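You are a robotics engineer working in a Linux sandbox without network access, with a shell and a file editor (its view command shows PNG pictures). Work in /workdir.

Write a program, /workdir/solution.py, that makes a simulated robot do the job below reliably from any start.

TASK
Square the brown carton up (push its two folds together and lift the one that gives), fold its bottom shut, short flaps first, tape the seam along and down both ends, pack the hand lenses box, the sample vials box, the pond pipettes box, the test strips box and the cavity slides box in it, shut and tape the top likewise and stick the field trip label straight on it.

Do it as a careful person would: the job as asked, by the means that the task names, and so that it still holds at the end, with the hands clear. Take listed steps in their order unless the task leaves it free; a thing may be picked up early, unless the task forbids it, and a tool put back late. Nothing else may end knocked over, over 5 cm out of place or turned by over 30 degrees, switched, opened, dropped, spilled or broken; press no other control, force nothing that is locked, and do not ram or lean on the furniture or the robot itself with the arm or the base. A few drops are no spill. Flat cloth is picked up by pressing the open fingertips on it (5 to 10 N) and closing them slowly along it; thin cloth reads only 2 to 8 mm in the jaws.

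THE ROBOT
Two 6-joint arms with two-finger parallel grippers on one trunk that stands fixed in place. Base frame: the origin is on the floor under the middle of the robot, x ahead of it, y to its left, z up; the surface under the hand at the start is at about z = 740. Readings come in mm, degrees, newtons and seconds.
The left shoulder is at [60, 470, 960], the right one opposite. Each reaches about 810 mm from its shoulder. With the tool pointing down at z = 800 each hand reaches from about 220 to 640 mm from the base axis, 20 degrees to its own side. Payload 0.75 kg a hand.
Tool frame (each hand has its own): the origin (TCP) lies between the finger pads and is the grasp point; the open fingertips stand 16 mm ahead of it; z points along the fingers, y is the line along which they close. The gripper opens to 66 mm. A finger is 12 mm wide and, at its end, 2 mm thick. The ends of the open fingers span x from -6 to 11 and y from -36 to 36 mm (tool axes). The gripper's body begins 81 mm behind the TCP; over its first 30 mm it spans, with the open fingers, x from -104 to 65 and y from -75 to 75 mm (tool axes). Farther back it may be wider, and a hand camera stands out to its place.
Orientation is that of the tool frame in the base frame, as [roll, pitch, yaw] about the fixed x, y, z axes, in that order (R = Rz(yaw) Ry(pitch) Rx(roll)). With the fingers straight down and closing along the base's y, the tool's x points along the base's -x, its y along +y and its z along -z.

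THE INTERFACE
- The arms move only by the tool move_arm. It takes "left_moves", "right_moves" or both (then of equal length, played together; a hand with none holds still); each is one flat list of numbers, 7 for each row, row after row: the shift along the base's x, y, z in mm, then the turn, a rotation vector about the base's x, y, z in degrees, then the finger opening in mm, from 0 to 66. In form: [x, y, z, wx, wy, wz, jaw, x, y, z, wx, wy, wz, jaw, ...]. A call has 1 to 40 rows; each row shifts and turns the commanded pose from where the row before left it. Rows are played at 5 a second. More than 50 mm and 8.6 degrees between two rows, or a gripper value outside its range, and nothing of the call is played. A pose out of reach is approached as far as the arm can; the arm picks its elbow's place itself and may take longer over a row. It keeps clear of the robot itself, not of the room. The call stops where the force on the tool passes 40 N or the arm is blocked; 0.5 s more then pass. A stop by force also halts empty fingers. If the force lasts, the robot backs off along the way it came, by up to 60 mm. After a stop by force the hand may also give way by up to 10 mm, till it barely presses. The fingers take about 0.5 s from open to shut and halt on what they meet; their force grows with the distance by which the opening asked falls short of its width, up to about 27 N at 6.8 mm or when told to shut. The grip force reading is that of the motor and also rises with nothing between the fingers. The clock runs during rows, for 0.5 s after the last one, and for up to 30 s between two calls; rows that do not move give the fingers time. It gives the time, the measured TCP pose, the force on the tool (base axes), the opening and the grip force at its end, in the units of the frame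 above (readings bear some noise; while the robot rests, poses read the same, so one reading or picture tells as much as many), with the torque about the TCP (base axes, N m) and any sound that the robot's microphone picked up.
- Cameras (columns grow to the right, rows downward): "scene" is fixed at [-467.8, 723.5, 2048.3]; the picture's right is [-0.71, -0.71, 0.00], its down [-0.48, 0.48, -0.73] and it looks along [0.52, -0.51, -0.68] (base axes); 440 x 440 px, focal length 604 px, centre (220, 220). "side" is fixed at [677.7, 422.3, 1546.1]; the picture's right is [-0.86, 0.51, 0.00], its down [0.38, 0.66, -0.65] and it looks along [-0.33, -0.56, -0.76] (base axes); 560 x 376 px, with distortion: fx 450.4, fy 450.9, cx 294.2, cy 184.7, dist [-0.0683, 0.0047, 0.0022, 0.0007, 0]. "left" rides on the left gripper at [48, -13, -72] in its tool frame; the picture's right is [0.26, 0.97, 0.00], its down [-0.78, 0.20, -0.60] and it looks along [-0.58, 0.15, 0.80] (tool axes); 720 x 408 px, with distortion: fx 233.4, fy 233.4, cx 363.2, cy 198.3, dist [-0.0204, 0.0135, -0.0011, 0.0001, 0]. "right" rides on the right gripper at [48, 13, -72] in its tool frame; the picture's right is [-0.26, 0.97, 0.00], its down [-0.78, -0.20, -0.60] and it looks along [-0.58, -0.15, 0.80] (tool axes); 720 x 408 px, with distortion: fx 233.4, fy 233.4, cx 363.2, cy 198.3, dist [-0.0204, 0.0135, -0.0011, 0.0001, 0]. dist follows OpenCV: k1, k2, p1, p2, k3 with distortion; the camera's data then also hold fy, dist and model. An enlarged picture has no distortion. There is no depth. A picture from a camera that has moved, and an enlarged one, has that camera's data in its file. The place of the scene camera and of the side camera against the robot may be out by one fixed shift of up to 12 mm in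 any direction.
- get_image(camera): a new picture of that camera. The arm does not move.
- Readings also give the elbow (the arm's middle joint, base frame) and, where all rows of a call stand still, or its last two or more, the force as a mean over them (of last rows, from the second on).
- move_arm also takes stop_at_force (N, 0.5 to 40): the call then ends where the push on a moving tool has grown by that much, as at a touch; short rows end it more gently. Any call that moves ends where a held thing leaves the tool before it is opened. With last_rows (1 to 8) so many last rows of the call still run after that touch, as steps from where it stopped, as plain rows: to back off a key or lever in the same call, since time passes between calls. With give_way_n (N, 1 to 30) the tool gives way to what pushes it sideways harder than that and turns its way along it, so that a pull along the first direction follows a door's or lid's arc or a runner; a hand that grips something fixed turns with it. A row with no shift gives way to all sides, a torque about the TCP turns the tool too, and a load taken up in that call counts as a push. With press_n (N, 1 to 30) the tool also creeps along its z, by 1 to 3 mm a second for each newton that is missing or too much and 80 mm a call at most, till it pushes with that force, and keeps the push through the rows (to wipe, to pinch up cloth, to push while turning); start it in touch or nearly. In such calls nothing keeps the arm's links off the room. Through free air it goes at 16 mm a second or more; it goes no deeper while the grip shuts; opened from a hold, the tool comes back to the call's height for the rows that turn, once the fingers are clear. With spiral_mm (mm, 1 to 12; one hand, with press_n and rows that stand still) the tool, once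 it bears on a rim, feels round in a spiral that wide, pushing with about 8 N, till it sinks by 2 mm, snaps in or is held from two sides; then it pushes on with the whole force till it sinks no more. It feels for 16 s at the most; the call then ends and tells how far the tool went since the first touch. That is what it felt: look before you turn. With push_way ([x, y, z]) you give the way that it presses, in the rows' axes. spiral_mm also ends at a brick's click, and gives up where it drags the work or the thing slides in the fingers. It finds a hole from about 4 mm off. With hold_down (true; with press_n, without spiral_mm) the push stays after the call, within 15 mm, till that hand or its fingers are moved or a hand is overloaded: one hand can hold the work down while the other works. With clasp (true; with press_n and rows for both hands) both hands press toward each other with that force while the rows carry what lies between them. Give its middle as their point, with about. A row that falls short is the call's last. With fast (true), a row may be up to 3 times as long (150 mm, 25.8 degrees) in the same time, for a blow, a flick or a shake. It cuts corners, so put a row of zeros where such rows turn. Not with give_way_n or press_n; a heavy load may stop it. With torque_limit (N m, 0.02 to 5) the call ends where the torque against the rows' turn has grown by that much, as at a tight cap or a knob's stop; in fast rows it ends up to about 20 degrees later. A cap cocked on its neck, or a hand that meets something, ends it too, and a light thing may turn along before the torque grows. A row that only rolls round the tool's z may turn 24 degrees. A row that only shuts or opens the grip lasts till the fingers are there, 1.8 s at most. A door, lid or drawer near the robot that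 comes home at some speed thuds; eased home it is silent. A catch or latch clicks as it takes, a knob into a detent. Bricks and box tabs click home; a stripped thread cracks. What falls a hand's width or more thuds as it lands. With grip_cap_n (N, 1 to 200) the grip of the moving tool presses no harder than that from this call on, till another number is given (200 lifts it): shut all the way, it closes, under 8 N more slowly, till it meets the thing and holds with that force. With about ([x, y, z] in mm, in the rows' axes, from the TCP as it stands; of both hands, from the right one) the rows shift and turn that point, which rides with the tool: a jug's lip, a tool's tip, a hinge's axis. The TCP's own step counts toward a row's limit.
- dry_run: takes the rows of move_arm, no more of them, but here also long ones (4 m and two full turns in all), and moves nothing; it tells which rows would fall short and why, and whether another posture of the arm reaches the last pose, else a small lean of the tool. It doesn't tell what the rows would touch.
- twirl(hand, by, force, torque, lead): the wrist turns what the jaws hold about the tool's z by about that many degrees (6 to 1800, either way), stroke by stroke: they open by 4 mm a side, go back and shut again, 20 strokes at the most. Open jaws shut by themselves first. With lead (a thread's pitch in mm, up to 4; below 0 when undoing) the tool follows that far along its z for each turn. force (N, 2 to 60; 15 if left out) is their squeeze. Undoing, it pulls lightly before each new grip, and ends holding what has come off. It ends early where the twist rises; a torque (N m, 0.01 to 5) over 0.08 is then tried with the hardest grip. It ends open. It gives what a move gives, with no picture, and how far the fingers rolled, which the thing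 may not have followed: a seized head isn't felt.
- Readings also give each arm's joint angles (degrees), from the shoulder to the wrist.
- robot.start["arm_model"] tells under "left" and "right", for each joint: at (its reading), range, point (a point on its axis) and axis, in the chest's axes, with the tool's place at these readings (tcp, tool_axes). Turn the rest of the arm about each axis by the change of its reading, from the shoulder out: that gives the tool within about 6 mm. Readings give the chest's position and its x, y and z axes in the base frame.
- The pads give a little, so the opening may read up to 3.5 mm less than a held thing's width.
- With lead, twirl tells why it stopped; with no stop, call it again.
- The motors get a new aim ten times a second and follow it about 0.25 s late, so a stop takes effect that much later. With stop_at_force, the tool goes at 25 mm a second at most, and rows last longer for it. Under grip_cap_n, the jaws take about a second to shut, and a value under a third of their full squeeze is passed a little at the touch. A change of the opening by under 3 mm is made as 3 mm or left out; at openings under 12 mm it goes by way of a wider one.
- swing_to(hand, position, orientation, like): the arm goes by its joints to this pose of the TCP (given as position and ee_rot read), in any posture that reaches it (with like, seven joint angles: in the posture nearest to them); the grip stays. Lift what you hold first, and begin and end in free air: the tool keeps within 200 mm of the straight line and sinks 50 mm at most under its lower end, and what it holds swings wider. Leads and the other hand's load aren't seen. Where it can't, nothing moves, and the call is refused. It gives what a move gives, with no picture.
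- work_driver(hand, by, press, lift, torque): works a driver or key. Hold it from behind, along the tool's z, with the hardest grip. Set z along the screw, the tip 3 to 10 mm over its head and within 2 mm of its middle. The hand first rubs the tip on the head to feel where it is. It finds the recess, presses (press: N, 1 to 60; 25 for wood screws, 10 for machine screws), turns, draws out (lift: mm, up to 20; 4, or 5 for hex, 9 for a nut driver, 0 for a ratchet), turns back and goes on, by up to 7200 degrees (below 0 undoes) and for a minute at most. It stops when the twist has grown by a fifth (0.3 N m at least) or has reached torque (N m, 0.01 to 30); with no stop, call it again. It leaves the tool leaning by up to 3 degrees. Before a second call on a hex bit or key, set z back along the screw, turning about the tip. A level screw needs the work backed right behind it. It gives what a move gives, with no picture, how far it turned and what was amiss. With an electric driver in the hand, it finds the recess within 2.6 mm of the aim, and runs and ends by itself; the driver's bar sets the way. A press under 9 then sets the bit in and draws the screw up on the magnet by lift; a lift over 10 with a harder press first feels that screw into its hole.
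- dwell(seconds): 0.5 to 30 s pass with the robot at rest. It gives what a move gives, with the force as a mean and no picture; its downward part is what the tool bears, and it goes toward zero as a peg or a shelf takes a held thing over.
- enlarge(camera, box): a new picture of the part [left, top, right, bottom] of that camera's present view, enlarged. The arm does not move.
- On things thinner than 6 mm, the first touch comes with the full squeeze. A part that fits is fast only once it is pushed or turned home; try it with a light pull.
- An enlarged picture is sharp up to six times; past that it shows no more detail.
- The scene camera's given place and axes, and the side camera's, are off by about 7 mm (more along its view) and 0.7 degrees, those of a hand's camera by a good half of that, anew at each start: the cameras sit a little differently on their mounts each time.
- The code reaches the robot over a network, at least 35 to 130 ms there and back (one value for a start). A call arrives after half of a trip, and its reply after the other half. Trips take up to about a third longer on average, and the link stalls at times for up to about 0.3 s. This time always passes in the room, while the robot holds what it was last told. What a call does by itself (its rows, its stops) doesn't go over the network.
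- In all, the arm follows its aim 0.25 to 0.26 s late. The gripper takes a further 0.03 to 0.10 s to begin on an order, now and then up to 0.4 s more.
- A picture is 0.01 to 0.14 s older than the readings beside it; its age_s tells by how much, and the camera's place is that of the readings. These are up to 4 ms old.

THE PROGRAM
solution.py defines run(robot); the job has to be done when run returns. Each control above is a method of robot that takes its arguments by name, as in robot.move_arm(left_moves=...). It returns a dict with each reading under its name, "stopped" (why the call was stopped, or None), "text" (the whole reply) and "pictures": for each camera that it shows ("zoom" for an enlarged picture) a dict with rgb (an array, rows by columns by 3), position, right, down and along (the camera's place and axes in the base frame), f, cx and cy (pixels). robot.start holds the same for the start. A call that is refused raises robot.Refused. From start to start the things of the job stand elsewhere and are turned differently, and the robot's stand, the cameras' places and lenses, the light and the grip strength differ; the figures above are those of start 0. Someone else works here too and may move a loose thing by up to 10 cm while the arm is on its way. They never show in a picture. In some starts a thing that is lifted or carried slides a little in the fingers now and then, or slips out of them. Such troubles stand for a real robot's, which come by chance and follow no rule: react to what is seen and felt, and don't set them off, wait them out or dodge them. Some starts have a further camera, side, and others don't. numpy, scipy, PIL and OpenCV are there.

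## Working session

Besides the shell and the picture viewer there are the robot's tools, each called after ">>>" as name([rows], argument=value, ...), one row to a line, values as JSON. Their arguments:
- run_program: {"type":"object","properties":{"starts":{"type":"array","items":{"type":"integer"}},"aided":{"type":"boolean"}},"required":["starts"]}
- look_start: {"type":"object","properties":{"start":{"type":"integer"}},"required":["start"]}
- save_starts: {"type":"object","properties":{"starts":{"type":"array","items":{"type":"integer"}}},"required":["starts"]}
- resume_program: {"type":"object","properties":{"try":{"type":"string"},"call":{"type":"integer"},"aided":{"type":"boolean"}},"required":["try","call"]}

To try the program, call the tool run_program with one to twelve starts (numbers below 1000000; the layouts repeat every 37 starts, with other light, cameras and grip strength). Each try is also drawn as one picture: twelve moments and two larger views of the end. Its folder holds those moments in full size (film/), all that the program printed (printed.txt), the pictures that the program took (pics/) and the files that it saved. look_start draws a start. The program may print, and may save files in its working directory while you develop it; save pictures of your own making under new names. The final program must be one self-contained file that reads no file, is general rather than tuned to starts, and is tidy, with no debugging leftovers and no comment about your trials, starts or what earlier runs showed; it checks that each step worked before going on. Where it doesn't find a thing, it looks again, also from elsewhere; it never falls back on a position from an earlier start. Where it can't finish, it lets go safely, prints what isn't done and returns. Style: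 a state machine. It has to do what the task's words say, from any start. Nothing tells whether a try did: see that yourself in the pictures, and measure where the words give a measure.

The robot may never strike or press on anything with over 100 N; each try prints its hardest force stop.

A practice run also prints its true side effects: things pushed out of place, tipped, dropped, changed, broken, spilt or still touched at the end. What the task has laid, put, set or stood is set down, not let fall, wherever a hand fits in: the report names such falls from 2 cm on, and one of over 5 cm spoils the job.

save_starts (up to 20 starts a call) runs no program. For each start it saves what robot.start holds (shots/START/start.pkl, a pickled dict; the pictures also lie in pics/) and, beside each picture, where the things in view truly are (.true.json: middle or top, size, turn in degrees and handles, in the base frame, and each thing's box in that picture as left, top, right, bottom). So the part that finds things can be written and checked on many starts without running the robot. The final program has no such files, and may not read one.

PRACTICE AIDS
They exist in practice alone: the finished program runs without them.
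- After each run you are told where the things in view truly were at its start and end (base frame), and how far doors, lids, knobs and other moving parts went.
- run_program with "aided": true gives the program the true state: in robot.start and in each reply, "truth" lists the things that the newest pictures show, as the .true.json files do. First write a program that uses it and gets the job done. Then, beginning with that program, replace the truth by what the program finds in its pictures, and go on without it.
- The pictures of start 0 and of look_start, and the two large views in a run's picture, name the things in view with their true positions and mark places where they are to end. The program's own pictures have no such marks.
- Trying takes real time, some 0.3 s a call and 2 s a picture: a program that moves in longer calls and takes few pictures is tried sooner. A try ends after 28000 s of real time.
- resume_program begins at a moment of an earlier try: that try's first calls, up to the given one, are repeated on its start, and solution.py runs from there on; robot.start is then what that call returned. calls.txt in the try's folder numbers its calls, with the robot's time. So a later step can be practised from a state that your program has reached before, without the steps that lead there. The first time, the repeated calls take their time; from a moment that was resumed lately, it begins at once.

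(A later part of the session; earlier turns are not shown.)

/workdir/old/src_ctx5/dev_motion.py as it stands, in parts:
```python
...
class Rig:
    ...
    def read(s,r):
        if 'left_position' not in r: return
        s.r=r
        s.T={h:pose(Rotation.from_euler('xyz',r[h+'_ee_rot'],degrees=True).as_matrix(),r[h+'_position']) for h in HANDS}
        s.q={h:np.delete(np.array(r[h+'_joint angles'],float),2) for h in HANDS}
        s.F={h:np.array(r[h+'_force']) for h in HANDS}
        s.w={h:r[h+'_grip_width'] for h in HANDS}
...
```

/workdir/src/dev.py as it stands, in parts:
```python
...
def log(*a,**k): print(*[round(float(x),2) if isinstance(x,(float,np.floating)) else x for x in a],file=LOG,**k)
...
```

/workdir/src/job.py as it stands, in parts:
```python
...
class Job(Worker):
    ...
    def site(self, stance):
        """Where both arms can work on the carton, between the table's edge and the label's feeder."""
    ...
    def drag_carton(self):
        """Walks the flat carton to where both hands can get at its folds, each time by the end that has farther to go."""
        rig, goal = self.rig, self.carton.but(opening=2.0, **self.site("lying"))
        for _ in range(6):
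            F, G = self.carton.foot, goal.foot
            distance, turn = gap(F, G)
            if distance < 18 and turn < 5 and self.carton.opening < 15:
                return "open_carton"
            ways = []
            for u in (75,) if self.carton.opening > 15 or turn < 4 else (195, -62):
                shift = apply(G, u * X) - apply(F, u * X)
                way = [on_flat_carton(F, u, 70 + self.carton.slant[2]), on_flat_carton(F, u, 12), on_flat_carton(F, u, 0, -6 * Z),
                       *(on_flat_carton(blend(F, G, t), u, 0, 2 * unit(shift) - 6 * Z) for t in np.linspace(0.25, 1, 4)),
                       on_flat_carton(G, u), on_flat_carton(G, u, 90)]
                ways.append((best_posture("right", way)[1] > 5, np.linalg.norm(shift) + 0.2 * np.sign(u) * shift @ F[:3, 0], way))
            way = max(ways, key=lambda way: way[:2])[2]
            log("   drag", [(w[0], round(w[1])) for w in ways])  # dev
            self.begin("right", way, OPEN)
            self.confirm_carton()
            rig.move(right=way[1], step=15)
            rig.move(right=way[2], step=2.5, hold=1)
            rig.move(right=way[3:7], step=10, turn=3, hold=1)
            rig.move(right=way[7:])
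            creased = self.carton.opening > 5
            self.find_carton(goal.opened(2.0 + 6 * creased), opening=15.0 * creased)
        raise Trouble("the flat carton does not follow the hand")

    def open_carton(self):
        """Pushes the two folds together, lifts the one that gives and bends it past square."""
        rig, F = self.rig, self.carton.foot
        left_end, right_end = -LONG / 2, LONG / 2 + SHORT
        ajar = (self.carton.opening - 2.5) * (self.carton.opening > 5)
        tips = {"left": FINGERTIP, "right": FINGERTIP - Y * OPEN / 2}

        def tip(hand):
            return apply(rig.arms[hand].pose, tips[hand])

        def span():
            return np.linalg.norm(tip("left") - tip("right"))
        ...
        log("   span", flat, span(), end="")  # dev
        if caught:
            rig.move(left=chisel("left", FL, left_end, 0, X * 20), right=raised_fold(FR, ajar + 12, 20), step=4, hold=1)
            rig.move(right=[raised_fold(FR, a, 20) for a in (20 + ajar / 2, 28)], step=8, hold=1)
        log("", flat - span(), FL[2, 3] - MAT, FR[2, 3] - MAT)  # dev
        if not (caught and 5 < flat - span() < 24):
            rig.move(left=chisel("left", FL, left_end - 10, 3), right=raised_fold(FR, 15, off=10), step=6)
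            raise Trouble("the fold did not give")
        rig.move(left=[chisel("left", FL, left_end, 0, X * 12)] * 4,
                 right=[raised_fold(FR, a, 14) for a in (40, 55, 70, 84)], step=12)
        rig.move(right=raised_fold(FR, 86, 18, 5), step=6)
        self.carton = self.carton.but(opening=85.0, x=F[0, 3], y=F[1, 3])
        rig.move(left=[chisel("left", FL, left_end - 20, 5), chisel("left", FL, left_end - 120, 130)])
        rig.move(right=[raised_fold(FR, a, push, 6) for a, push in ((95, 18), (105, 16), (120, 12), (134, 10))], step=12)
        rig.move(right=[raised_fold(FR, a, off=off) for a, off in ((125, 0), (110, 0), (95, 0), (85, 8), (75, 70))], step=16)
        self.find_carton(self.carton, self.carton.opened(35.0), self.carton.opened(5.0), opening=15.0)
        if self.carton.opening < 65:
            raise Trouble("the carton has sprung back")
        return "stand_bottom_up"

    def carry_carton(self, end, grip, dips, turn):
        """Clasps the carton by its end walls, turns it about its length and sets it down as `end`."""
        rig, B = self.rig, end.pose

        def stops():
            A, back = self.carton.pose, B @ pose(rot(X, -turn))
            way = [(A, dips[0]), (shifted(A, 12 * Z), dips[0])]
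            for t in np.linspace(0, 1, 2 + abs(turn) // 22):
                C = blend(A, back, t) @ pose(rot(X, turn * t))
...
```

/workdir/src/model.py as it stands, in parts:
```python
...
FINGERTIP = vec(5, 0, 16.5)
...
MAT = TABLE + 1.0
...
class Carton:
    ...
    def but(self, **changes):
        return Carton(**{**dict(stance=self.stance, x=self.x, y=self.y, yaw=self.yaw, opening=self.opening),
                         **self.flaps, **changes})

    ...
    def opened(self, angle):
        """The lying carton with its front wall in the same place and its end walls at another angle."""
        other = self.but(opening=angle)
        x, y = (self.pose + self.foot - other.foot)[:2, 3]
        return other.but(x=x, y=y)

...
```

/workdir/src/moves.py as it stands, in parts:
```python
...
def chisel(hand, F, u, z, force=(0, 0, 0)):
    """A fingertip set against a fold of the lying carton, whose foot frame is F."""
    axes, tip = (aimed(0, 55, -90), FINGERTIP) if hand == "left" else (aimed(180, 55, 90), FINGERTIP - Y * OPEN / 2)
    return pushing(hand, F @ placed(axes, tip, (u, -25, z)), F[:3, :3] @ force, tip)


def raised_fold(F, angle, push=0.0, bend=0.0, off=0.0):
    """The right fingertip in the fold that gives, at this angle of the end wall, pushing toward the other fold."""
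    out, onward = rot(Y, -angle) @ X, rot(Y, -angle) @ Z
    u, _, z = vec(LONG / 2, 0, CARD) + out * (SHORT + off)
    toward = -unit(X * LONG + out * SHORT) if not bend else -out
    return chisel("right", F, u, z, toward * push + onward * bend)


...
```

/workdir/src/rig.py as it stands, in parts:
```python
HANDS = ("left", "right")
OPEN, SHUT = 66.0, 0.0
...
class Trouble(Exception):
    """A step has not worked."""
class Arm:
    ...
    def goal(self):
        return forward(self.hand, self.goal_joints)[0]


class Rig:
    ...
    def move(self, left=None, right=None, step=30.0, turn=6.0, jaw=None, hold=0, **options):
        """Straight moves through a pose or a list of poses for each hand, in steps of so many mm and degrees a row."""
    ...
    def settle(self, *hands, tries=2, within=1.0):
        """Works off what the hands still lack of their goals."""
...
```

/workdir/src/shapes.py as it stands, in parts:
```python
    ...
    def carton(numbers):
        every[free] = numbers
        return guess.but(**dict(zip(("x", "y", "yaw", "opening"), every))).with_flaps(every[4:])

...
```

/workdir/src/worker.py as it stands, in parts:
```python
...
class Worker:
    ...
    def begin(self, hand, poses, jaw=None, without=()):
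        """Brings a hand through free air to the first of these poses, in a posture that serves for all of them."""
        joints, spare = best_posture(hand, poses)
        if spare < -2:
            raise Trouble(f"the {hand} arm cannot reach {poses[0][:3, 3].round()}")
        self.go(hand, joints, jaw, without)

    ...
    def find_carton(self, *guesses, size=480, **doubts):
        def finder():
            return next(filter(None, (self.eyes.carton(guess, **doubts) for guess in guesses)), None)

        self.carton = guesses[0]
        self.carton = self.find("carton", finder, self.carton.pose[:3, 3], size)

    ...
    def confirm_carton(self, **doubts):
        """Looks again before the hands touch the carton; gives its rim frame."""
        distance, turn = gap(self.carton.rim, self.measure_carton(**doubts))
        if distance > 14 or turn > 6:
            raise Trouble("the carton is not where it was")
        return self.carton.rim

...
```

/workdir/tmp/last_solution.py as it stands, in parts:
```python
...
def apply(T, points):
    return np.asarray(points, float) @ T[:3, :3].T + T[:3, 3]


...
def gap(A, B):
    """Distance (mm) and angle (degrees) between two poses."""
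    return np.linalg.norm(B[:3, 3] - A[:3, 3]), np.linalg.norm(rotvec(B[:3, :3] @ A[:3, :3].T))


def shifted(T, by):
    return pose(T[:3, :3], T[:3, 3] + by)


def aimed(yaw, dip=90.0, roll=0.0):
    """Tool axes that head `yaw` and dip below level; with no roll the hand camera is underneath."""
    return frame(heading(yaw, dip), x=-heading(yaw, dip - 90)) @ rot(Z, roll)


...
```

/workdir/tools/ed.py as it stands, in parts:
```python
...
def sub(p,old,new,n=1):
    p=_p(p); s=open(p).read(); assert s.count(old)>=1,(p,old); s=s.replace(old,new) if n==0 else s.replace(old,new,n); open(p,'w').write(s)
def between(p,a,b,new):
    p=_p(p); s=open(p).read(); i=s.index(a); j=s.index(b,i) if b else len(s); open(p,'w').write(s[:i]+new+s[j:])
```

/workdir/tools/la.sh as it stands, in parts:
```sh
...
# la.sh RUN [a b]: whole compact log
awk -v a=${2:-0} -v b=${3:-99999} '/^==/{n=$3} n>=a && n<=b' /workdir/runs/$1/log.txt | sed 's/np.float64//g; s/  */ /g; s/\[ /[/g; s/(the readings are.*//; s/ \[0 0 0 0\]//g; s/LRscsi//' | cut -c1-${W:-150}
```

>>> run_program(starts=[3709,3724,3730,92], aided=true)

```text
start 3709: the program ran to its end; ended at 412 s after 328 calls; force stops 1, the hardest at 40 N; side effects: pond box is still touched; picture: runs/154_start3709/film.png
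truly, at the start (base frame, mm): brown carton middle [371.0, -153.0, 743.0], turned -73.0 degrees; hand lenses box middle [351.0, 74.0, 756.0], turned -146.0 degrees; brown carton inside top [333.0, -164.0, 815.0], turned -73.0 degrees; sample vials box middle [476.0, 155.0, 757.0], turned -154.0 degrees; pond pipettes box middle [451.0, 321.0, 754.0], turned -28.0 degrees; test strips box middle [287.0, 205.0, 753.0], turned -30.0 degrees; cavity slides box middle [600.0, 100.0, 751.0], turned 0.0 degrees; field trip label middle [548.0, -73.0, 815.0], turned -93.0 degrees; brown carton back wall middle [412.0, -287.0, 752.0], turned to 178.0 degrees (shut 90.0, open 0.0); brown carton back bottom flap middle [334.0, -310.0, 752.0], turned to 0.0 degrees (shut 90.0, open 0.0); brown carton left wall middle [361.0, -119.0, 750.0], turned to 2.0 degrees (shut 90.0, open 0.0); brown carton front bottom flap middle [293.0, -176.0, 743.0], turned to 0.0 degrees (shut 90.0, open 0.0); brown carton left bottom flap middle [287.0, -141.0, 750.0], turned to 0.0 degrees (shut 90.0, open 0.0); brown carton back top flap middle [490.0, -263.0, 752.0], turned to 0.0 degrees (shut 90.0, open 0.0); brown carton front top flap middle [449.0, -129.0, 743.0], turned to 0.0 degrees (shut 90.0, open 0.0); brown carton left top flap middle [435.0, -97.0, 750.0], turned to 0.0 degrees (shut 90.0, open 0.0)
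truly, at the end (base frame, mm): brown carton middle [361.0, -95.0, 770.0], turned -92.0 degrees; hand lenses box middle [353.0, 273.0, 756.0], turned 147.0 degrees; brown carton inside top [321.0, -102.0, 841.0], turned -92.0 degrees; sample vials box middle [476.0, 196.0, 757.0], turned 147.0 degrees; pond pipettes box middle [451.0, 321.0, 754.0], turned -28.0 degrees; test strips box middle [287.0, 205.0, 753.0], turned -30.0 degrees; cavity slides box middle [271.0, 392.0, 751.0], turned 160.0 degrees; field trip label middle [548.0, -73.0, 815.0], turned -93.0 degrees; brown carton left wall middle [362.0, -61.0, 781.0], turned to 2.0 degrees (shut 90.0, open 0.0); brown carton left bottom flap middle [285.0, -58.0, 781.0], turned to 0.0 degrees (shut 90.0, open 0.0); brown carton right wall middle [354.0, -268.0, 750.0], turned to 2.0 degrees (shut 90.0, open 0.0); brown carton right bottom flap middle [277.0, -265.0, 750.0], turned to 0.2 degrees (shut 90.0, open 0.0); brown carton left top flap middle [440.0, -64.0, 781.0], turned to 0.0 degrees (shut 90.0, open 0.0); brown carton front bottom flap middle [280.0, -91.0, 770.0], turned to 0.3 degrees (shut 90.0, open 0.0); brown carton back wall middle [356.0, -234.0, 761.0], turned to 178.0 degrees (shut 90.0, open 0.0); brown carton back bottom flap middle [274.0, -231.0, 761.0], turned to 0.1 degrees (shut 90.0, open 0.0)
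truly, parts that move: brown carton back wall turns from 90 (shut) to 0 (open) degrees: 178 at the start, 167.8 to 178 on the way, 178 at the end; brown carton back bottom flap turns from 90 (shut) to 0 (open) degrees: 0 at the start, 0 to 0.1 on the way, 0.1 at the end; brown carton left wall turns from 90 (shut) to 0 (open) degrees: 2 at the start, 2 to 12.2 on the way, 2 at the end; brown carton front bottom flap turns from 90 (shut) to 0 (open) degrees: 0 at the start, 0 to 0.3 on the way, 0.3 at the end; brown carton left bottom flap turns from 90 (shut) to 0 (open) degrees: 0 at the start, 0 to 0 on the way, 0 at the end; brown carton back top flap turns from 90 (shut) to 0 (open) degrees: 0 at the start, 0 to 0 on the way, 0 at the end; brown carton front top flap turns from 90 (shut) to 0 (open) degrees: 0 at the start, 0 to 0 on the way, 0 at the end; brown carton left top flap turns from 90 (shut) to 0 (open) degrees: 0 at the start, 0 to 0 on the way, 0 at the end

start 3724: the program ran to its end; ended at 438 s after 356 calls; force stops 5, the hardest at 49 N; side effects: none; picture: runs/154_start3724/film.png
truly, at the start (base frame, mm): brown carton middle [365.0, -126.0, 743.0], turned -98.0 degrees; hand lenses box middle [345.0, 168.0, 756.0], turned -35.0 degrees; brown carton inside top [325.0, -121.0, 815.0], turned -98.0 degrees; sample vials box middle [367.0, 62.0, 758.0], turned 82.0 degrees; pond pipettes box middle [400.0, 298.0, 754.0], turned 165.0 degrees; test strips box middle [228.0, 116.0, 753.0], turned -122.0 degrees; cavity slides box middle [550.0, 163.0, 751.0], turned 166.0 degrees; field trip label middle [555.0, -47.0, 815.0], turned -96.0 degrees; brown carton back wall middle [344.0, -265.0, 752.0], turned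 to 178.0 degrees (shut 90.0, open 0.0); brown carton back top flap middle [425.0, -277.0, 752.0], turned to 0.0 degrees (shut 90.0, open 0.0); brown carton left wall middle [370.0, -92.0, 750.0], turned to 2.0 degrees (shut 90.0, open 0.0); brown carton front top flap middle [445.0, -138.0, 743.0], turned to 0.0 degrees (shut 90.0, open 0.0); brown carton left top flap middle [446.0, -103.0, 750.0], turned to 0.0 degrees (shut 90.0, open 0.0); brown carton back bottom flap middle [264.0, -253.0, 752.0], turned to 0.0 degrees (shut 90.0, open 0.0); brown carton right wall middle [339.0, -300.0, 746.0], turned to 2.0 degrees (shut 90.0, open 0.0); brown carton front bottom flap middle [284.0, -114.0, 743.0], turned to 0.0 degrees (shut 90.0, open 0.0)
truly, at the end (base frame, mm): brown carton middle [343.0, -53.0, 743.0], turned -95.0 degrees; hand lenses box middle [392.0, 197.0, 756.0], turned 142.0 degrees; brown carton inside top [304.0, -49.0, 815.0], turned -95.0 degrees; sample vials box middle [268.0, 395.0, 757.0], turned 161.0 degrees; pond pipettes box middle [400.0, 298.0, 754.0], turned 165.0 degrees; test strips box middle [270.0, 275.0, 753.0], turned 139.0 degrees; cavity slides box middle [550.0, 163.0, 751.0], turned 166.0 degrees; field trip label middle [555.0, -47.0, 815.0], turned -96.0 degrees; brown carton right wall middle [329.0, -227.0, 746.0], turned to 2.0 degrees (shut 90.0, open 0.0); brown carton left wall middle [346.0, -18.0, 750.0], turned to 2.0 degrees (shut 90.0, open 0.0); brown carton right bottom flap middle [251.0, -220.0, 746.0], turned to 0.1 degrees (shut 90.0, open 0.0); brown carton back wall middle [332.0, -192.0, 752.0], turned to 178.0 degrees (shut 90.0, open 0.0); brown carton left bottom flap middle [269.0, -11.0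, 749.0], turned to 0.3 degrees (shut 90.0, open 0.0); brown carton back bottom flap middle [251.0, -185.0, 752.0], turned to 0.2 degrees (shut 90.0, open 0.0); brown carton right top flap middle [406.0, -233.0, 746.0], turned to 0.1 degrees (shut 90.0, open 0.0); brown carton left top flap middle [423.0, -24.0, 749.0], turned to 0.2 degrees (shut 90.0, open 0.0)
truly, parts that move: brown carton back wall turns from 90 (shut) to 0 (open) degrees: 178 at the start, 167.8 to 178 on the way, 178 at the end; brown carton back top flap turns from 90 (shut) to 0 (open) degrees: 0 at the start, 0 to 0.2 on the way, 0.2 at the end; brown carton left wall turns from 90 (shut) to 0 (open) degrees: 2 at the start, 2 to 12.2 on the way, 2 at the end; brown carton front top flap turns from 90 (shut) to 0 (open) degrees: 0 at the start, 0 to 0.4 on the way, 0.1 at the end; brown carton left top flap turns from 90 (shut) to 0 (open) degrees: 0 at the start, 0 to 0.2 on the way, 0.2 at the end; brown carton back bottom flap turns from 90 (shut) to 0 (open) degrees: 0 at the start, 0 to 0.2 on the way, 0.2 at the end; brown carton right wall turns from 90 (shut) to 0 (open) degrees: 2 at the start, 2 to 12.2 on the way, 2 at the end; brown carton front bottom flap turns from 90 (shut) to 0 (open) degrees: 0 at the start, 0 to 0.1 on the way, 0 at the end
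clear_site: a move fell short: stopped in row 1 (left hand): the force on the tool passed its limit at 41 N (the readings are from after the stop); the commanded pose is now the measured one

start 3730: the program ran to its end; ended at 388 s after 309 calls; force stops 0; side effects: none; picture: runs/154_start3730/film.png
truly, at the start (base frame, mm): brown carton middle [357.0, -175.0, 743.0], turned -87.0 degrees; hand lenses box middle [272.0, 85.0, 756.0], turned -9.0 degrees; brown carton inside top [318.0, -177.0, 815.0], turned -87.0 degrees; sample vials box middle [627.0, 66.0, 757.0], turned 126.0 degrees; pond pipettes box middle [300.0, 239.0, 754.0], turned -38.0 degrees; test strips box middle [539.0, 254.0, 753.0], turned -17.0 degrees; cavity slides box middle [485.0, 101.0, 751.0], turned 116.0 degrees; field trip label middle [625.0, -70.0, 815.0], turned -111.0 degrees; brown carton back wall middle [365.0, -314.0, 752.0], turned to 178.0 degrees (shut 90.0, open 0.0); brown carton back bottom flap middle [284.0, -319.0, 752.0], turned to 0.0 degrees (shut 90.0, open 0.0); brown carton left wall middle [355.0, -140.0, 750.0], turned to 2.0 degrees (shut 90.0, open 0.0); brown carton front bottom flap middle [276.0, -179.0, 743.0], turned to 0.0 degrees (shut 90.0, open 0.0); brown carton back top flap middle [446.0, -310.0, 752.0], turned to 0.0 degrees (shut 90.0, open 0.0); brown carton left bottom flap middle [278.0, -144.0, 750.0], turned to 0.0 degrees (shut 90.0, open 0.0); brown carton front top flap middle [439.0, -170.0, 743.0], turned to 0.0 degrees (shut 90.0, open 0.0); brown carton left top flap middle [433.0, -135.0, 750.0], turned to 0.0 degrees (shut 90.0, open 0.0)
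truly, at the end (base frame, mm): brown carton middle [361.0, -101.0, 743.0], turned -90.0 degrees; hand lenses box middle [400.0, 278.0, 756.0], turned 151.0 degrees; brown carton inside top [321.0, -101.0, 815.0], turned -90.0 degrees; sample vials box middle [479.0, 361.0, 757.0], turned 46.0 degrees; pond pipettes box middle [300.0, 239.0, 754.0], turned -38.0 degrees; test strips box middle [539.0, 254.0, 753.0], turned -17.0 degrees; cavity slides box middle [277.0, 356.0, 751.0], turned 153.0 degrees; field trip label middle [625.0, -70.0, 815.0], turned -111.0 degrees; brown carton right wall middle [359.0, -277.0, 746.0], turned to 2.0 degrees (shut 90.0, open 0.0); brown carton left wall middle [361.0, -66.0, 750.0], turned to 2.0 degrees (shut 90.0, open 0.0); brown carton right bottom flap middle [282.0, -276.0, 746.0], turned to -0.0 degrees (shut 90.0, open 0.0); brown carton left bottom flap middle [283.0, -66.0, 750.0], turned to 0.0 degrees (shut 90.0, open 0.0); brown carton back wall middle [359.0, -241.0, 752.0], turned to 178.0 degrees (shut 90.0, open 0.0); brown carton back bottom flap middle [278.0, -241.0, 752.0], turned to 0.0 degrees (shut 90.0, open 0.0); brown carton right top flap middle [437.0, -277.0, 746.0], turned to 0.0 degrees (shut 90.0, open 0.0); brown carton left top flap middle [438.0, -67.0, 750.0], turned to 0.0 degrees (shut 90.0, open 0.0)
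truly, parts that move: brown carton back wall turns from 90 (shut) to 0 (open) degrees: 178 at the start, 168.4 to 178 on the way, 178 at the end; brown carton back bottom flap turns from 90 (shut) to 0 (open) degrees: 0 at the start, 0 to 0 on the way, 0 at the end; brown carton left wall turns from 90 (shut) to 0 (open) degrees: 2 at the start, 2 to 11.6 on the way, 2 at the end; brown carton front bottom flap turns from 90 (shut) to 0 (open) degrees: 0 at the start, 0 to 0 on the way, 0 at the end; brown carton back top flap turns from 90 (shut) to 0 (open) degrees: 0 at the start, 0 to 0 on the way, 0 at the end; brown carton left bottom flap turns from 90 (shut) to 0 (open) degrees: 0 at the start, 0 to 0 on the way, 0 at the end; brown carton front top flap turns from 90 (shut) to 0 (open) degrees: 0 at the start, 0 to 0 on the way, 0 at the end; brown carton left top flap turns from 90 (shut) to 0 (open) degrees: 0 at the start, 0 to 0 on the way, 0 at the end

start 92: the program ran to its end; ended at 438 s after 368 calls; force stops 0; side effects: pond box is still touched; picture: runs/154_start92/film.png
truly, at the start (base frame, mm): brown carton middle [393.0, -146.0, 743.0], turned -53.0 degrees; hand lenses box middle [337.0, 88.0, 756.0], turned -1.0 degrees; brown carton inside top [362.0, -170.0, 815.0], turned -53.0 degrees; sample vials box middle [476.0, 81.0, 757.0], turned 60.0 degrees; pond pipettes box middle [401.0, 225.0, 754.0], turned -112.0 degrees; test strips box middle [293.0, 188.0, 753.0], turned -129.0 degrees; cavity slides box middle [528.0, 201.0, 751.0], turned 95.0 degrees; field trip label middle [653.0, -80.0, 815.0], turned -111.0 degrees; brown carton left bottom flap middle [311.0, -165.0, 750.0], turned to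 0.0 degrees (shut 90.0, open 0.0); brown carton left wall middle [372.0, -118.0, 750.0], turned to 2.0 degrees (shut 90.0, open 0.0); brown carton front bottom flap middle [329.0, -195.0, 743.0], turned to 0.0 degrees (shut 90.0, open 0.0); brown carton left top flap middle [434.0, -71.0, 750.0], turned to 0.0 degrees (shut 90.0, open 0.0); brown carton front top flap middle [458.0, -97.0, 743.0], turned to 0.0 degrees (shut 90.0, open 0.0); brown carton back bottom flap middle [413.0, -307.0, 752.0], turned to 0.0 degrees (shut 90.0, open 0.0); brown carton back wall middle [478.0, -257.0, 752.0], turned to 178.0 degrees (shut 90.0, open 0.0); brown carton back top flap middle [543.0, -208.0, 752.0], turned to 0.0 degrees (shut 90.0, open 0.0)
truly, at the end (base frame, mm): brown carton middle [354.0, -107.0, 769.0], turned -92.0 degrees; hand lenses box middle [330.0, 311.0, 756.0], turned 149.0 degrees; brown carton inside top [314.0, -114.0, 840.0], turned -92.0 degrees; sample vials box middle [488.0, 350.0, 757.0], turned 164.0 degrees; pond pipettes box middle [401.0, 225.0, 754.0], turned -112.0 degrees; test strips box middle [289.0, 230.0, 753.0], turned 133.0 degrees; cavity slides box middle [528.0, 201.0, 751.0], turned 95.0 degrees; field trip label middle [653.0, -80.0, 815.0], turned -111.0 degrees; brown carton left wall middle [356.0, -73.0, 779.0], turned to 2.0 degrees (shut 90.0, open 0.0); brown carton left bottom flap middle [278.0, -70.0, 779.0], turned to 0.0 degrees (shut 90.0, open 0.0); brown carton right wall middle [347.0, -281.0, 749.0], turned to 2.0 degrees (shut 90.0, open 0.0); brown carton right bottom flap middle [269.0, -278.0, 750.0], turned to 0.2 degrees (shut 90.0, open 0.0); brown carton front bottom flap middle [273.0, -104.0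, 769.0], turned to 0.4 degrees (shut 90.0, open 0.0); brown carton left top flap middle [433.0, -76.0, 779.0], turned to 0.0 degrees (shut 90.0, open 0.0); brown carton back wall middle [348.0, -247.0, 760.0], turned to 178.0 degrees (shut 90.0, open 0.0); brown carton back bottom flap middle [267.0, -243.0, 760.0], turned to 0.0 degrees (shut 90.0, open 0.0)
truly, parts that move: brown carton left bottom flap turns from 90 (shut) to 0 (open) degrees: 0 at the start, 0 to 0 on the way, 0 at the end; brown carton left wall turns from 90 (shut) to 0 (open) degrees: 2 at the start, 2 to 11.6 on the way, 2 at the end; brown carton front bottom flap turns from 90 (shut) to 0 (open) degrees: 0 at the start, 0 to 0.4 on the way, 0.4 at the end; brown carton left top flap turns from 90 (shut) to 0 (open) degrees: 0 at the start, 0 to 0 on the way, 0 at the end; brown carton front top flap turns from 90 (shut) to 0 (open) degrees: 0 at the start, 0 to 0 on the way, 0 at the end; brown carton back bottom flap turns from 90 (shut) to 0 (open) degrees: 0 at the start, 0 to 0 on the way, 0 at the end; brown carton back wall turns from 90 (shut) to 0 (open) degrees: 178 at the start, 168.4 to 178 on the way, 178 at the end; brown carton back top flap turns from 90 (shut) to 0 (open) degrees: 0 at the start, 0 to 0 on the way, -0 at the end
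clear_site: the hand lenses box is not in the jaws
```

```bash
cd /workdir; for s in 3709 3724 3730 92; do echo "### $s"; grep "TRIAL\|TROUBLE\|stopped" runs/154_start$s/log.txt | sed 's/the force on the tool passed its limit//; s/(the readings.*//' | cut -c1-200; done
```

```text
### 3709
TRIAL (3.5, 4.5) F 29 14 17 17 z [1.6 6.9] [1.8 6.6] [ 2.6 31.2] span 348.02 347.97 346.09 open [11.8] z 744.0
150 t200 l p[336.5   2.9 756.1] e[ 7.7 17.9 -4.5] F[-3.  4.  4.] w0.0 r p[ 325.1 -344.8  784. ] e[ 0.3 -4.8 -1.9] F[-1.  1.  0.] w65.9 stopped in row 7 (left hand):  at 40 N 
TRIAL (1.5, 4.5) TROUBLE a move fell short: stopped in row 7 (left hand):  at 40 N 
TRIAL (5.0, 4.5) F 7 15 17 16 z [3.6 8.5] [4.3 8.3] [ 4.7 31.1] span 347.37 346.98 345.58 open [11.7] z 744.0
TRIAL (2.5, 4.5) F 5 15 14 18 z [1.4 7.3] [1.7 6.6] [ 2.1 32.2] span 348.05 347.99 345.79 open [12.2] z 744.0
TRIAL (3.5, 2.5) F 9 14 18 17 z [4.6 5.1] [2.1 5.1] [ 2.4 28.9] span 348.35 348.19 348.05 open [2.0] z 751.0
TRIAL (1.5, 2.5) F 8 17 23 17 z [1.6 5.3] [1.6 5.4] [ 2.  28.8] span 347.42 347.21 347.43 open [2.0] z 751.0
TRIAL (5.0, 2.5) F 8 18 17 16 z [4.5 4.9] [3.9 5.7] [ 2.  28.1] span 347.31 347.03 346.99 open [2.0] z 750.0
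TRIAL (2.5, 2.5) F 5 16 20 18 z [1.7 4.2] [2.1 5.3] [ 1.7 28.8] span 347.37 347.51 347.45 open [2.0] z 751.0
TRIAL (3.5, 6.5) F 9 15 17 18 z [3.3 9.3] [1.6 9.5] [ 1.8 33.3] span 347.4 347.25 347.27 open [2.0] z 751.0
TRIAL (1.5, 6.5) F 5 12 22 16 z [1.2 9.6] [1.8 9.6] [ 1.8 32.9] span 347.7 347.5 347.15 open [2.0] z 751.0
TRIAL (5.0, 6.5) F 9 14 7 6 z [4.5 9.2] [2.9 9.6] [ 4.4 25.9] span 347.57 334.02 334.02 open [2.0] z 745.0
TRIAL (2.5, 6.5) F 10 15 15 18 z [1.7 9.4] [1.8 9.6] [ 2.  33.3] span 347.4 347.68 347.48 open [2.0] z 751.0
### 3724
46 t71 l p[254.5 114.1 778.8] e[ 6.5 -7.5 15. ] F[0. 1. 3.] w65.5 stopped in row 1 (left hand):  at 41 N 
!! TROUBLE clear_site 46 a move fell short: stopped in row 1 (left hand):  at 41 N 
TRIAL (3.5, 4.5) F 7 14 16 19 z [2.2 7.6] [2.8 7.6] [ 4.  31.7] span 346.94 346.91 345.69 open [11.7] z 744.0
TRIAL (1.5, 4.5) F 7 15 19 17 z [0.2 8.1] [0.4 7.6] [ 2.4 30.6] span 347.4 347.31 346.31 open [11.2] z 744.0
TRIAL (5.0, 4.5) F 5 16 6 7 z [3.  8.8] [5.8 7.7] [13.9 34.1] span 346.74 346.64 301.26 open [2.0] z 743.0
TRIAL (2.5, 4.5) TROUBLE the carton is not where it was
220 t268 l p[343.9  35.7 755.7] e[ 0.6 -3.   8.6] F[-0.  1.  3.] w0.0 r p[ 310.9 -335.2  777.1] e[ 0.8 -1.4  5.6] F[-2. -1.  6.] w65.0 stopped in row 6 (right hand):  at 40 N 
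TRIAL (3.5, 2.5) TROUBLE a move fell short: stopped in row 6 (right hand):  at 40 N 
TRIAL (1.5, 2.5) F 3 12 21 18 z [0.1 7. ] [1. 7.] [ 2.2 29.2] span 347.42 347.37 345.8 open [10.7] z 743.0
TRIAL (5.0, 2.5) F 7 15 18 18 z [4.5 4.4] [5.2 5.5] [ 5.3 29.6] span 346.8 346.86 347.14 open [2.0] z 751.0
TRIAL (2.5, 2.5) F 4 14 20 19 z [2. 6.] [0.6 5.6] [ 0.2 29.5] span 347.18 347.34 347.35 open [2.0] z 751.0
293 t355 l p[335.8  21.  759.1] e[ 3.3  8.5 -3.7] F[-1.  1. -0.] w0.0 r p[ 312.9 -315.5  787.5] e[ 1.7 -4.  -0.6] F[ 1.  1. -1.] w66.1 stopped in row 7 (right hand):  at 40 N 
TRIAL (3.5, 6.5) TROUBLE a move fell short: stopped in row 7 (right hand):  at 40 N 
311 t378 l p[345.1  77.9 754.1] e[ 2.5 -1.2  6. ] F[-1.  2.  4.] w0.0 r p[ 305.  -293.4  776.9] e[-0.  -0.2  5.7] F[-2. -2.  6.] w65.2 stopped in row 5 (right hand):  at 49 N 
TRIAL (1.5, 6.5) TROUBLE a move fell short: stopped in row 5 (right hand):  at 49 N 
329 t401 l p[342.4  78.2 754.4] e[ 0.  -0.9  6.4] F[-0.  2.  3.] w0.0 r p[ 308.1 -294.4  777. ] e[ 3.2 -1.3  5.9] F[-2. -2.  8.] w65.2 stopped in row 5 (right hand):  at 41 N 
TRIAL (5.0, 6.5) TROUBLE a move fell short: stopped in row 5 (right hand):  at 41 N 
TRIAL (2.5, 6.5) F 1 13 18 19 z [1.6 9.1] [3.6 9.8] [ 3.5 34.4] span 346.64 346.69 345.17 open [12.2] z 743.0
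### 3730
TRIAL (3.5, 4.5) F 3 16 14 18 z [4.2 8.4] [3.8 7.5] [ 4.1 30.1] span 346.37 346.21 344.26 open [11.2] z 744.0
TRIAL (1.5, 4.5) F 9 15 13 20 z [1.9 7.6] [1.6 7.9] [ 2.2 30.1] span 346.96 346.87 344.75 open [11.3] z 744.0
TRIAL (5.0, 4.5) F 6 13 12 17 z [4.7 8.6] [4.  8.4] [ 4.8 29.3] span 346.32 345.93 344.05 open [11.0] z 744.0
TRIAL (2.5, 4.5) F 7 35 31 9 z [0.1 7.5] [0.3 7.8] [ 0.1 32.2] span 349.59 346.11 333.87 open [2.0] z 743.0
TRIAL (3.5, 2.5) F 7 17 16 18 z [2.  5.8] [4.1 6.1] [ 4.3 28.3] span 346.46 346.41 344.47 open [11.2] z 744.0
TRIAL (1.5, 2.5) F 2 15 14 19 z [1.6 5.9] [0.9 6.5] [ 1.1 28.8] span 346.51 346.91 346.22 open [2.0] z 751.0
TRIAL (5.0, 2.5) F 2 15 16 17 z [3.1 5.7] [4.1 5.7] [ 4.1 28.2] span 346.13 346.31 344.09 open [11.4] z 744.0
TRIAL (2.5, 2.5) F 8 13 14 17 z [2.5 6.3] [2.1 6. ] [ 2.7 28.2] span 346.76 347.02 344.98 open [11.3] z 744.0
TRIAL (3.5, 6.5) F 6 9 16 17 z [3.7 9.6] [2.8 9.8] [ 3.3 33.2] span 346.81 346.79 344.55 open [11.5] z 743.0
TRIAL (1.5, 6.5) F 7 15 15 18 z [0.3 9.7] [ 1. 10.] [ 1.5 32.4] span 346.93 346.75 345.14 open [11.5] z 744.0
TRIAL (5.0, 6.5) F 8 11 15 16 z [ 4.6 10.3] [4.7 9.6] [ 4.3 32.2] span 345.92 346.28 344.25 open [11.4] z 744.0
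TRIAL (2.5, 6.5) F 5 14 17 17 z [1.1 9.9] [ 0.8 10.1] [ 0.7 33.2] span 346.93 346.86 345.18 open [11.6] z 743.0
### 92
!! TROUBLE clear_site 65 the hand lenses box is not in the jaws
TRIAL (3.5, 4.5) F 6 16 18 19 z [3.3 7.9] [2.2 8.1] [ 2.8 31.1] span 349.39 349.34 347.62 open [11.6] z 744.0
TRIAL (1.5, 4.5) F 11 16 15 18 z [0.5 7.5] [0.  8.7] [ 1.5 31. ] span 348.55 348.89 346.76 open [11.6] z 744.0
TRIAL (5.0, 4.5) F 2 17 17 18 z [3.4 6.9] [2.5 8.1] [ 2.3 30.9] span 348.84 348.61 347.93 open [2.0] z 751.0
TRIAL (2.5, 4.5) F 4 14 17 17 z [1.  7.3] [0.9 7.1] [ 1.6 29.8] span 348.51 348.59 346.79 open [11.6] z 744.0
TRIAL (3.5, 2.5) F 8 15 14 18 z [2.6 4.5] [0.9 5.4] [ 1.3 28.2] span 348.71 348.82 348.21 open [2.0] z 751.0
TRIAL (1.5, 2.5) F 5 16 14 18 z [0.9 6.2] [-0.   6.1] [ 0.4 28.3] span 348.63 348.71 347.97 open [2.0] z 750.0
TRIAL (5.0, 2.5) F 7 15 18 18 z [3.1 5. ] [2.  5.2] [ 2.  28.8] span 348.5 348.7 347.02 open [11.0] z 744.0
TRIAL (2.5, 2.5) F 3 19 18 20 z [1.9 5.5] [0.3 5.6] [ 1.1 28.3] span 348.91 349.01 348.51 open [2.0] z 751.0
TRIAL (3.5, 6.5) F 7 14 14 18 z [ 2.3 10.1] [1.6 9.1] [ 1.9 32.9] span 348.72 348.48 348.5 open [2.0] z 752.0
TRIAL (1.5, 6.5) F 6 17 16 18 z [1.  9.5] [ 0.1 10.1] [ 0.9 32.7] span 348.95 348.41 348.2 open [2.0] z 751.0
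TRIAL (5.0, 6.5) F 3 14 20 18 z [ 3.5 10.3] [1.9 9.2] [ 2.2 32.4] span 348.82 348.68 348.42 open [2.0] z 751.0
TRIAL (2.5, 6.5) F 7 17 14 18 z [3.1 9.7] [0.2 9.8] [ 0.9 33.4] span 348.61 348.91 348.63 open [2.0] z 751.0
```

```bash
cd /workdir && cp -r src old/src_ctx18a && cat tools/ed.py && sed -n 1,14p src/job.py && grep -n "drag\|  C " runs/149_start3716/log.txt | awk '/drag_carton/{f=1} f' | cut -c1-150 | head -40; grep -n "drag\|  C " runs/149_start3735/log.txt | awk '/drag_carton/{f=1} f' | cut -c1-150 | head -24
```

```text
def _p(p): return '/workdir/src/'+p+('' if p.endswith('.py') else '.py')
def sub(p,old,new,n=1):
    p=_p(p); s=open(p).read(); assert s.count(old)>=1,(p,old); s=s.replace(old,new) if n==0 else s.replace(old,new,n); open(p,'w').write(s)
def between(p,a,b,new):
    p=_p(p); s=open(p).read(); i=s.index(a); j=s.index(b,i) if b else len(s); open(p,'w').write(s[:i]+new+s[j:])


STEPS = ("square the carton up", "fold the bottom shut", "tape the bottom", *(f"pack the {name} box" for name in BOXES),
         "fold the top shut", "tape the top", "stick the label on straight", "put the tape gun back")
MOST_TRIES = 6
FARTHEST_BOX = 610


class Job(Worker):
    """The states of the job; each returns the name of the next one."""

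    def __init__(self, rig, eyes):
        super().__init__(rig, eyes)
        self.done, self.tries = set(), collections.Counter()
152:== drag_carton 205 t236
153:   drag [(np.True_, 123), (np.True_, 79)]
155:   C #210 LRscsi 459 0.93 d0.7 ly [ 482.1 -211.9  -75.5    2.1] [0 0 0 0] | err [ 1.4 -0.6  0.2  0.1] [0 0 0 0] 
160:   C #218 LRscsi 400 0.90 d0.7 ly [ 443.  -211.4 -122.2    2. ] [0 0 0 0] | err [ 1.2  0.  -0.2  0. ] [0 0 0 0] 
161:   drag [(np.True_, 6), (np.True_, 129)]
163:   C #223 LRscsi 458 0.89 d0.7 ly [ 442.2 -212.  -122.     2. ] [0 0 0 0] | err [ 0.2 -0.4 -0.2  0. ] [0 0 0 0] 
168:   C #231 LRscsi 483 0.97 d0.7 ly [ 376.9 -192.9  -96.3    2. ] [0 0 0 0] | err [ 0.1 -1.6  0.1  0. ] [0 0 0 0] 
169:   drag [(np.True_, 19), (np.True_, 9)]
171:   C #236 LRscsi 437 0.97 d0.7 ly [ 377.4 -190.7  -96.2    2. ] [0 0 0 0] | err [0.6 0.5 0.2 0. ] [0 0 0 0] 
176:   C #244 LRscsi 413 0.94 d0.7 ly [ 379.6 -191.8  -89.4    2. ] [0 0 0 0] | err [0.5 0.  0.1 0. ] [0 0 0 0] 
180:   C #250 LRscsi 445 0.95 d0.8 ly [ 379.4 -191.6  -89.4    2. ] [0 0 0 0] | err [0.5 0.3 0.1 0. ] [0 0 0 0] 
196:   C #268 LRscsi 404 0.84 d0.7 ly [ 381.7 -132.4  -89.8   75.9] [0 0 0 0] | err [-0.5  0.8  0.8  0.2] [0 0 0 0] 
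97:== drag_carton 115 t156
98:   drag [(np.True_, 71), (np.True_, 89)]
100:   C #119 Rscsi 402 0.90 d0.8 ly [ 377.7 -265.6  -81.8    2. ] [0 0 0 0] | err [ 0.5 -2.3  0.5  0. ] [0 0 0 0] 
105:   C #126 Rscsi 459 0.93 d0.7 ly [ 372.4 -231.2  -81.8    2. ] [0 0 0 0] | err [ 0.2 -3.4  0.5  0. ] [0 0 0 0] 
106:   drag [(np.True_, 47), (np.True_, 46)]
108:   C #130 Rscsi 291 0.92 d0.9 ly [ 372.4 -229.9  -82.     2. ] [0 0 0 0] | err [ 0.2 -2.2  0.3  0. ] [0 0 0 0] 
113:   C #137 Rscsi 323 0.93 d0.8 ly [ 384.  -204.3 -111.9    2. ] [0 0 0 0] | err [ 0.8 -1.8  0.2  0. ] [0 0 0 0] 
114:   drag [(np.True_, 9), (np.True_, 85)]
116:   C #142 LRscsi 411 0.93 d0.7 ly [ 383.3 -204.8 -112.1    2. ] [0 0 0 0] | err [ 0.1 -2.3  0.1  0. ] [0 0 0 0] 
121:   C #149 Rscsi 421 0.97 d0.8 ly [ 345.5 -192.6  -93.7    2. ] [0 0 0 0] | err [ 0.4 -2.2  0.3  0. ] [0 0 0 0] 
125:   C #155 LRscsi 422 0.90 d0.8 ly [ 344.6 -192.7  -93.6    2. ] [0 0 0 0] | err [-0.4 -2.3  0.4  0. ] [0 0 0 0] 
141:   C #173 LRscsi 431 0.91 d0.8 ly [ 341.6 -133.1  -99.3   76.3] [0 0 0 0] | err [ 0.4 -1.5  0.1 -0.5] [0 0 0 0] 
```

```bash
cd /workdir && python3 - <<'EOF'
exec(open('tools/ed.py').read())
between('job','    def open_carton(self):','        rig.move(left=[chisel("left", FL, left_end, 0, X * 12)] * 4,','''    def raise_fold(self, heights):
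        """Sets a fingertip against each fold, so high over the mat, pushes them together and lifts the right one a little.

        Gives the carton's foot frame as each hand has felt it, or None if the fold does not give."""
        rig, F = self.rig, self.carton.foot
        ajar = (self.carton.opening - 2.5) * (self.carton.opening > 5)

        def tips():
            return np.array([apply(rig.arms[hand].pose, CHISEL_TIP[hand]) for hand in HANDS])

        def span():
            return np.linalg.norm(np.subtract(*tips()))

        self.begin("right", [chisel("right", F, RIGHT_FOLD + 14, 45)] + [raised_fold(F, a) for a in (0, 45, 90, 135)], OPEN)
        self.begin("left", [chisel("left", F, LEFT_FOLD - 14, z) for z in (45, 0)], SHUT)
        self.confirm_carton()
        F = self.carton.foot
        rig.move(left=chisel("left", F, LEFT_FOLD - 14, 8), right=chisel("right", F, RIGHT_FOLD + 14, 8), step=15)
        rig.move(left=chisel("left", F, LEFT_FOLD - 14, 0, -6 * Z), right=chisel("right", F, RIGHT_FOLD + 14, 1, -6 * Z),
                 step=4, hold=1)
        FL, FR = (shifted(F, Z * z) for z in tips()[:, 2] - MAT + heights)
        rig.move(left=[chisel("left", FL, LEFT_FOLD - 12, 3), chisel("left", FL, LEFT_FOLD - 6, 0)],
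                 right=[raised_fold(FR, ajar + 1, off=12), raised_fold(FR, ajar, off=6)], step=4, hold=1)
        rig.settle(*HANDS, within=0.6)
        rig.move(left=chisel("left", FL, LEFT_FOLD + 1, 0, X * 6), right=raised_fold(FR, ajar, 6, off=-1), step=3, hold=1)
        flat = span()
        rig.move(right=raised_fold(FR, ajar + 8, 8, off=-1), step=5)
        log("   span", heights, flat, span(), end="")  # dev
        if span() > RIGHT_FOLD - LEFT_FOLD - 12:
            rig.move(left=chisel("left", FL, LEFT_FOLD, 0, X * 20), right=raised_fold(FR, ajar + 15, 20), step=4, hold=1)
            log("", flat - span(), end="")  # dev
            if 1.8 < flat - span() < 12 + ajar / 2:
                rig.move(right=raised_fold(FR, ajar / 2 + 28, 20), step=8, hold=1)
                log("", flat - span(), FL[2, 3] - MAT, FR[2, 3] - MAT)  # dev
                if 5 < flat - span() < 24:
                    return FL, FR
        log(" no")  # dev
        rig.move(left=chisel("left", FL, LEFT_FOLD, 0, X * 5), right=raised_fold(FR, ajar + 3, 5), step=8)
        rig.move(left=[chisel("left", FL, LEFT_FOLD - 40, z) for z in (1, 45)],
                 right=[raised_fold(FR, ajar + 3, off=25), chisel("right", FR, RIGHT_FOLD + 25, 60)], step=10)
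        return None

    def open_carton(self):
        """Pushes the two folds together, lifts the one that gives and bends it past square."""
        rig = self.rig
        for heights in FOLD_HEIGHTS:
            frames = self.raise_fold(heights)
            if frames:
                break
            self.find_carton(self.carton, self.carton.opened(8.0), opening=15.0)
            if gap(self.carton.foot, self.carton.but(**self.site("lying")).foot)[0] > 30:
                raise Trouble("the fold has not given, and the carton has moved")
        else:
            raise Trouble("the fold does not give")
        FL, FR = frames
''')
s=open('src/job.py').read(); i=s.index('        FL, FR = frames'); j=s.index('    def carry_carton')
s=s[:i]+s[i:j].replace('left_end','LEFT_FOLD').replace('x=F[0, 3], y=F[1, 3]','x=FL[0, 3], y=FL[1, 3]')+s[j:]
s=s.replace('FARTHEST_BOX = 610\n','FARTHEST_BOX = 610\nFOLD_HEIGHTS = (3.5, 4.5), (3.0, 5.3), (3.5, 3.7)\n').replace('''        for _ in range(6):
            F, G = self.carton.foot, goal.foot''','''        for _ in range(9):
            F, G = self.carton.foot, goal.foot''')
open('src/job.py','w').write(s)
sub('moves','''    axes, tip = (aimed(0, 55, -90), FINGERTIP) if hand == "left" else (aimed(180, 55, 90), FINGERTIP - Y * OPEN / 2)
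''','''    axes, tip = aimed(0, 55, -90) if hand == "left" else aimed(180, 55, 90), CHISEL_TIP[hand]
''')
EOF
sed -n 1,12p src/moves.py; sed -n '/FL, FR = frames/,/def carry_carton/p' src/job.py; grep -n "def confirm_carton" -A14 src/worker.py; grep -n "def find_carton" -A16 src/worker.py; grep -n "def begin" -A32 src/worker.py
```

```text
BOX_GRIP_N, GUN_SWING_N, FULL_GRIP_N, LABEL_JAW = 12, 15, 200, 32.0


def pushing(hand, T, force, point=FINGERTIP):
    """The command with which the hand stands at T and exerts this force at a point of its tool frame."""
    return loaded(hand, T, (np.asarray(force, float), apply(T, point)))


def on_flat_carton(F, u, z=0.0, force=(0, 0, 0)):
    """The open right fingertips, upright on the middle line of the flat carton whose foot frame is F."""
        FL, FR = frames
        rig.move(left=[chisel("left", FL, LEFT_FOLD, 0, X * 12)] * 4,
                 right=[raised_fold(FR, a, 14) for a in (40, 55, 70, 84)], step=12)
        rig.move(right=raised_fold(FR, 86, 18, 5), step=6)
        self.carton = self.carton.but(opening=85.0, x=FL[0, 3], y=FL[1, 3])
        rig.move(left=[chisel("left", FL, LEFT_FOLD - 20, 5), chisel("left", FL, LEFT_FOLD - 120, 130)])
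        rig.move(right=[raised_fold(FR, a, push, 6) for a, push in ((95, 18), (105, 16), (120, 12), (134, 10))], step=12)
        rig.move(right=[raised_fold(FR, a, off=off) for a, off in ((125, 0), (110, 0), (95, 0), (85, 8), (75, 70))], step=16)
        self.find_carton(self.carton, self.carton.opened(35.0), self.carton.opened(5.0), opening=15.0)
        if self.carton.opening < 65:
            raise Trouble("the carton has sprung back")
        return "stand_bottom_up"

    def carry_carton(self, end, grip, dips, turn):
108:    def confirm_carton(self, **doubts):
109-        """Looks again before the hands touch the carton; gives its rim frame."""
110-        distance, turn = gap(self.carton.rim, self.measure_carton(**doubts))
111-        if distance > 14 or turn > 6:
112-            raise Trouble("the carton is not where it was")
113-        return self.carton.rim
114-
115-    def find_box(self, name, fresh=True):
116-        guess = self.boxes.get(name)
117-        hiding = self.carton.blocks() + self.box_blocks(name)
118-        point = vec(400, 150, TABLE) if guess is None else guess[:3, 3]
119-        self.boxes[name] = self.find(name + " box", lambda: self.eyes.box(name, guess, hiding), point, 260, fresh)
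120-
121-    def find_level(self, kind, guess, fresh=True):
122-        point = np.append(np.mean(ANYWHERE[kind], axis=0), TABLE) if guess is None else guess[:3, 3]
91:    def find_carton(self, *guesses, size=480, **doubts):
92-        def finder():
93-            return next(filter(None, (self.eyes.carton(guess, **doubts) for guess in guesses)), None)
94-
95-        self.carton = guesses[0]
96-        self.carton = self.find("carton", finder, self.carton.pose[:3, 3], size)
97-
98-    def measure_carton(self, guess=None, **doubts):
99-        """Measures the carton as well as can be while the hands stay where they are; gives its rim frame."""
100-        guess = guess or self.carton
101-        self.eyes.glance(guess.pose[:3, 3], 480)
102-        found = self.eyes.carton(guess, doubt=5.0, **doubts)
103-        if not (found or self.eyes.carton(guess, share=0.3, doubt=20.0, **doubts)):
104-            raise Trouble("the carton does not show where it should")
105-        self.carton = found or guess
106-        return self.carton.rim
107-
47:    def begin(self, hand, poses, jaw=None, without=()):
48-        """Brings a hand through free air to the first of these poses, in a posture that serves for all of them."""
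49-        joints, spare = best_posture(hand, poses)
50-        if spare < -2:
51-            raise Trouble(f"the {hand} arm cannot reach {poses[0][:3, 3].round()}")
52-        self.go(hand, joints, jaw, without)
53-
54-    def park(self, *hands):
55-        for hand in hands:
56-            if np.abs(self.rig.arms[hand].goal_joints - PARKED[hand]).max() > 3:
57-                self.go(hand, PARKED[hand])
58-            if hand in self.rig.adrift:
59-                self.rig.renew(hand)
60-
61-    def look_out(self, hand, T):
62-        """Brings a hand to a pose that keeps well clear of everything, if it does."""
63-        joints, spare = best_posture(hand, [T])
64-        other = self.rig.arms[OTHER[hand]]
65-        blocks = self.things() + arm_blocks(other.hand, other.joints, other.width)
66-        if spare < 3 or clearance(arm_skin(hand, joints, hand_skin(OPEN)), blocks) < 40:
67-            return False
68-        with contextlib.suppress(Trouble):
69-            self.go(hand, joints, OPEN)
70-            return True
71-        return False
72-
73-    def find(self, name, finder, point, size, fresh=True):
74-        """What a finder makes of pictures from here or, failing that, from elsewhere."""
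75-        if fresh:
76-            self.eyes.glance(point, size)
77-        found = finder()
78-        nearer = sorted(set(HANDS) - self.busy, key=lambda hand: np.linalg.norm(point - SHOULDER[hand]))
79-        outlooks = [(hand, T, point) for pair in zip(*(lookouts(hand, point) for hand in nearer)) for hand, T in zip(nearer, pair)]
```

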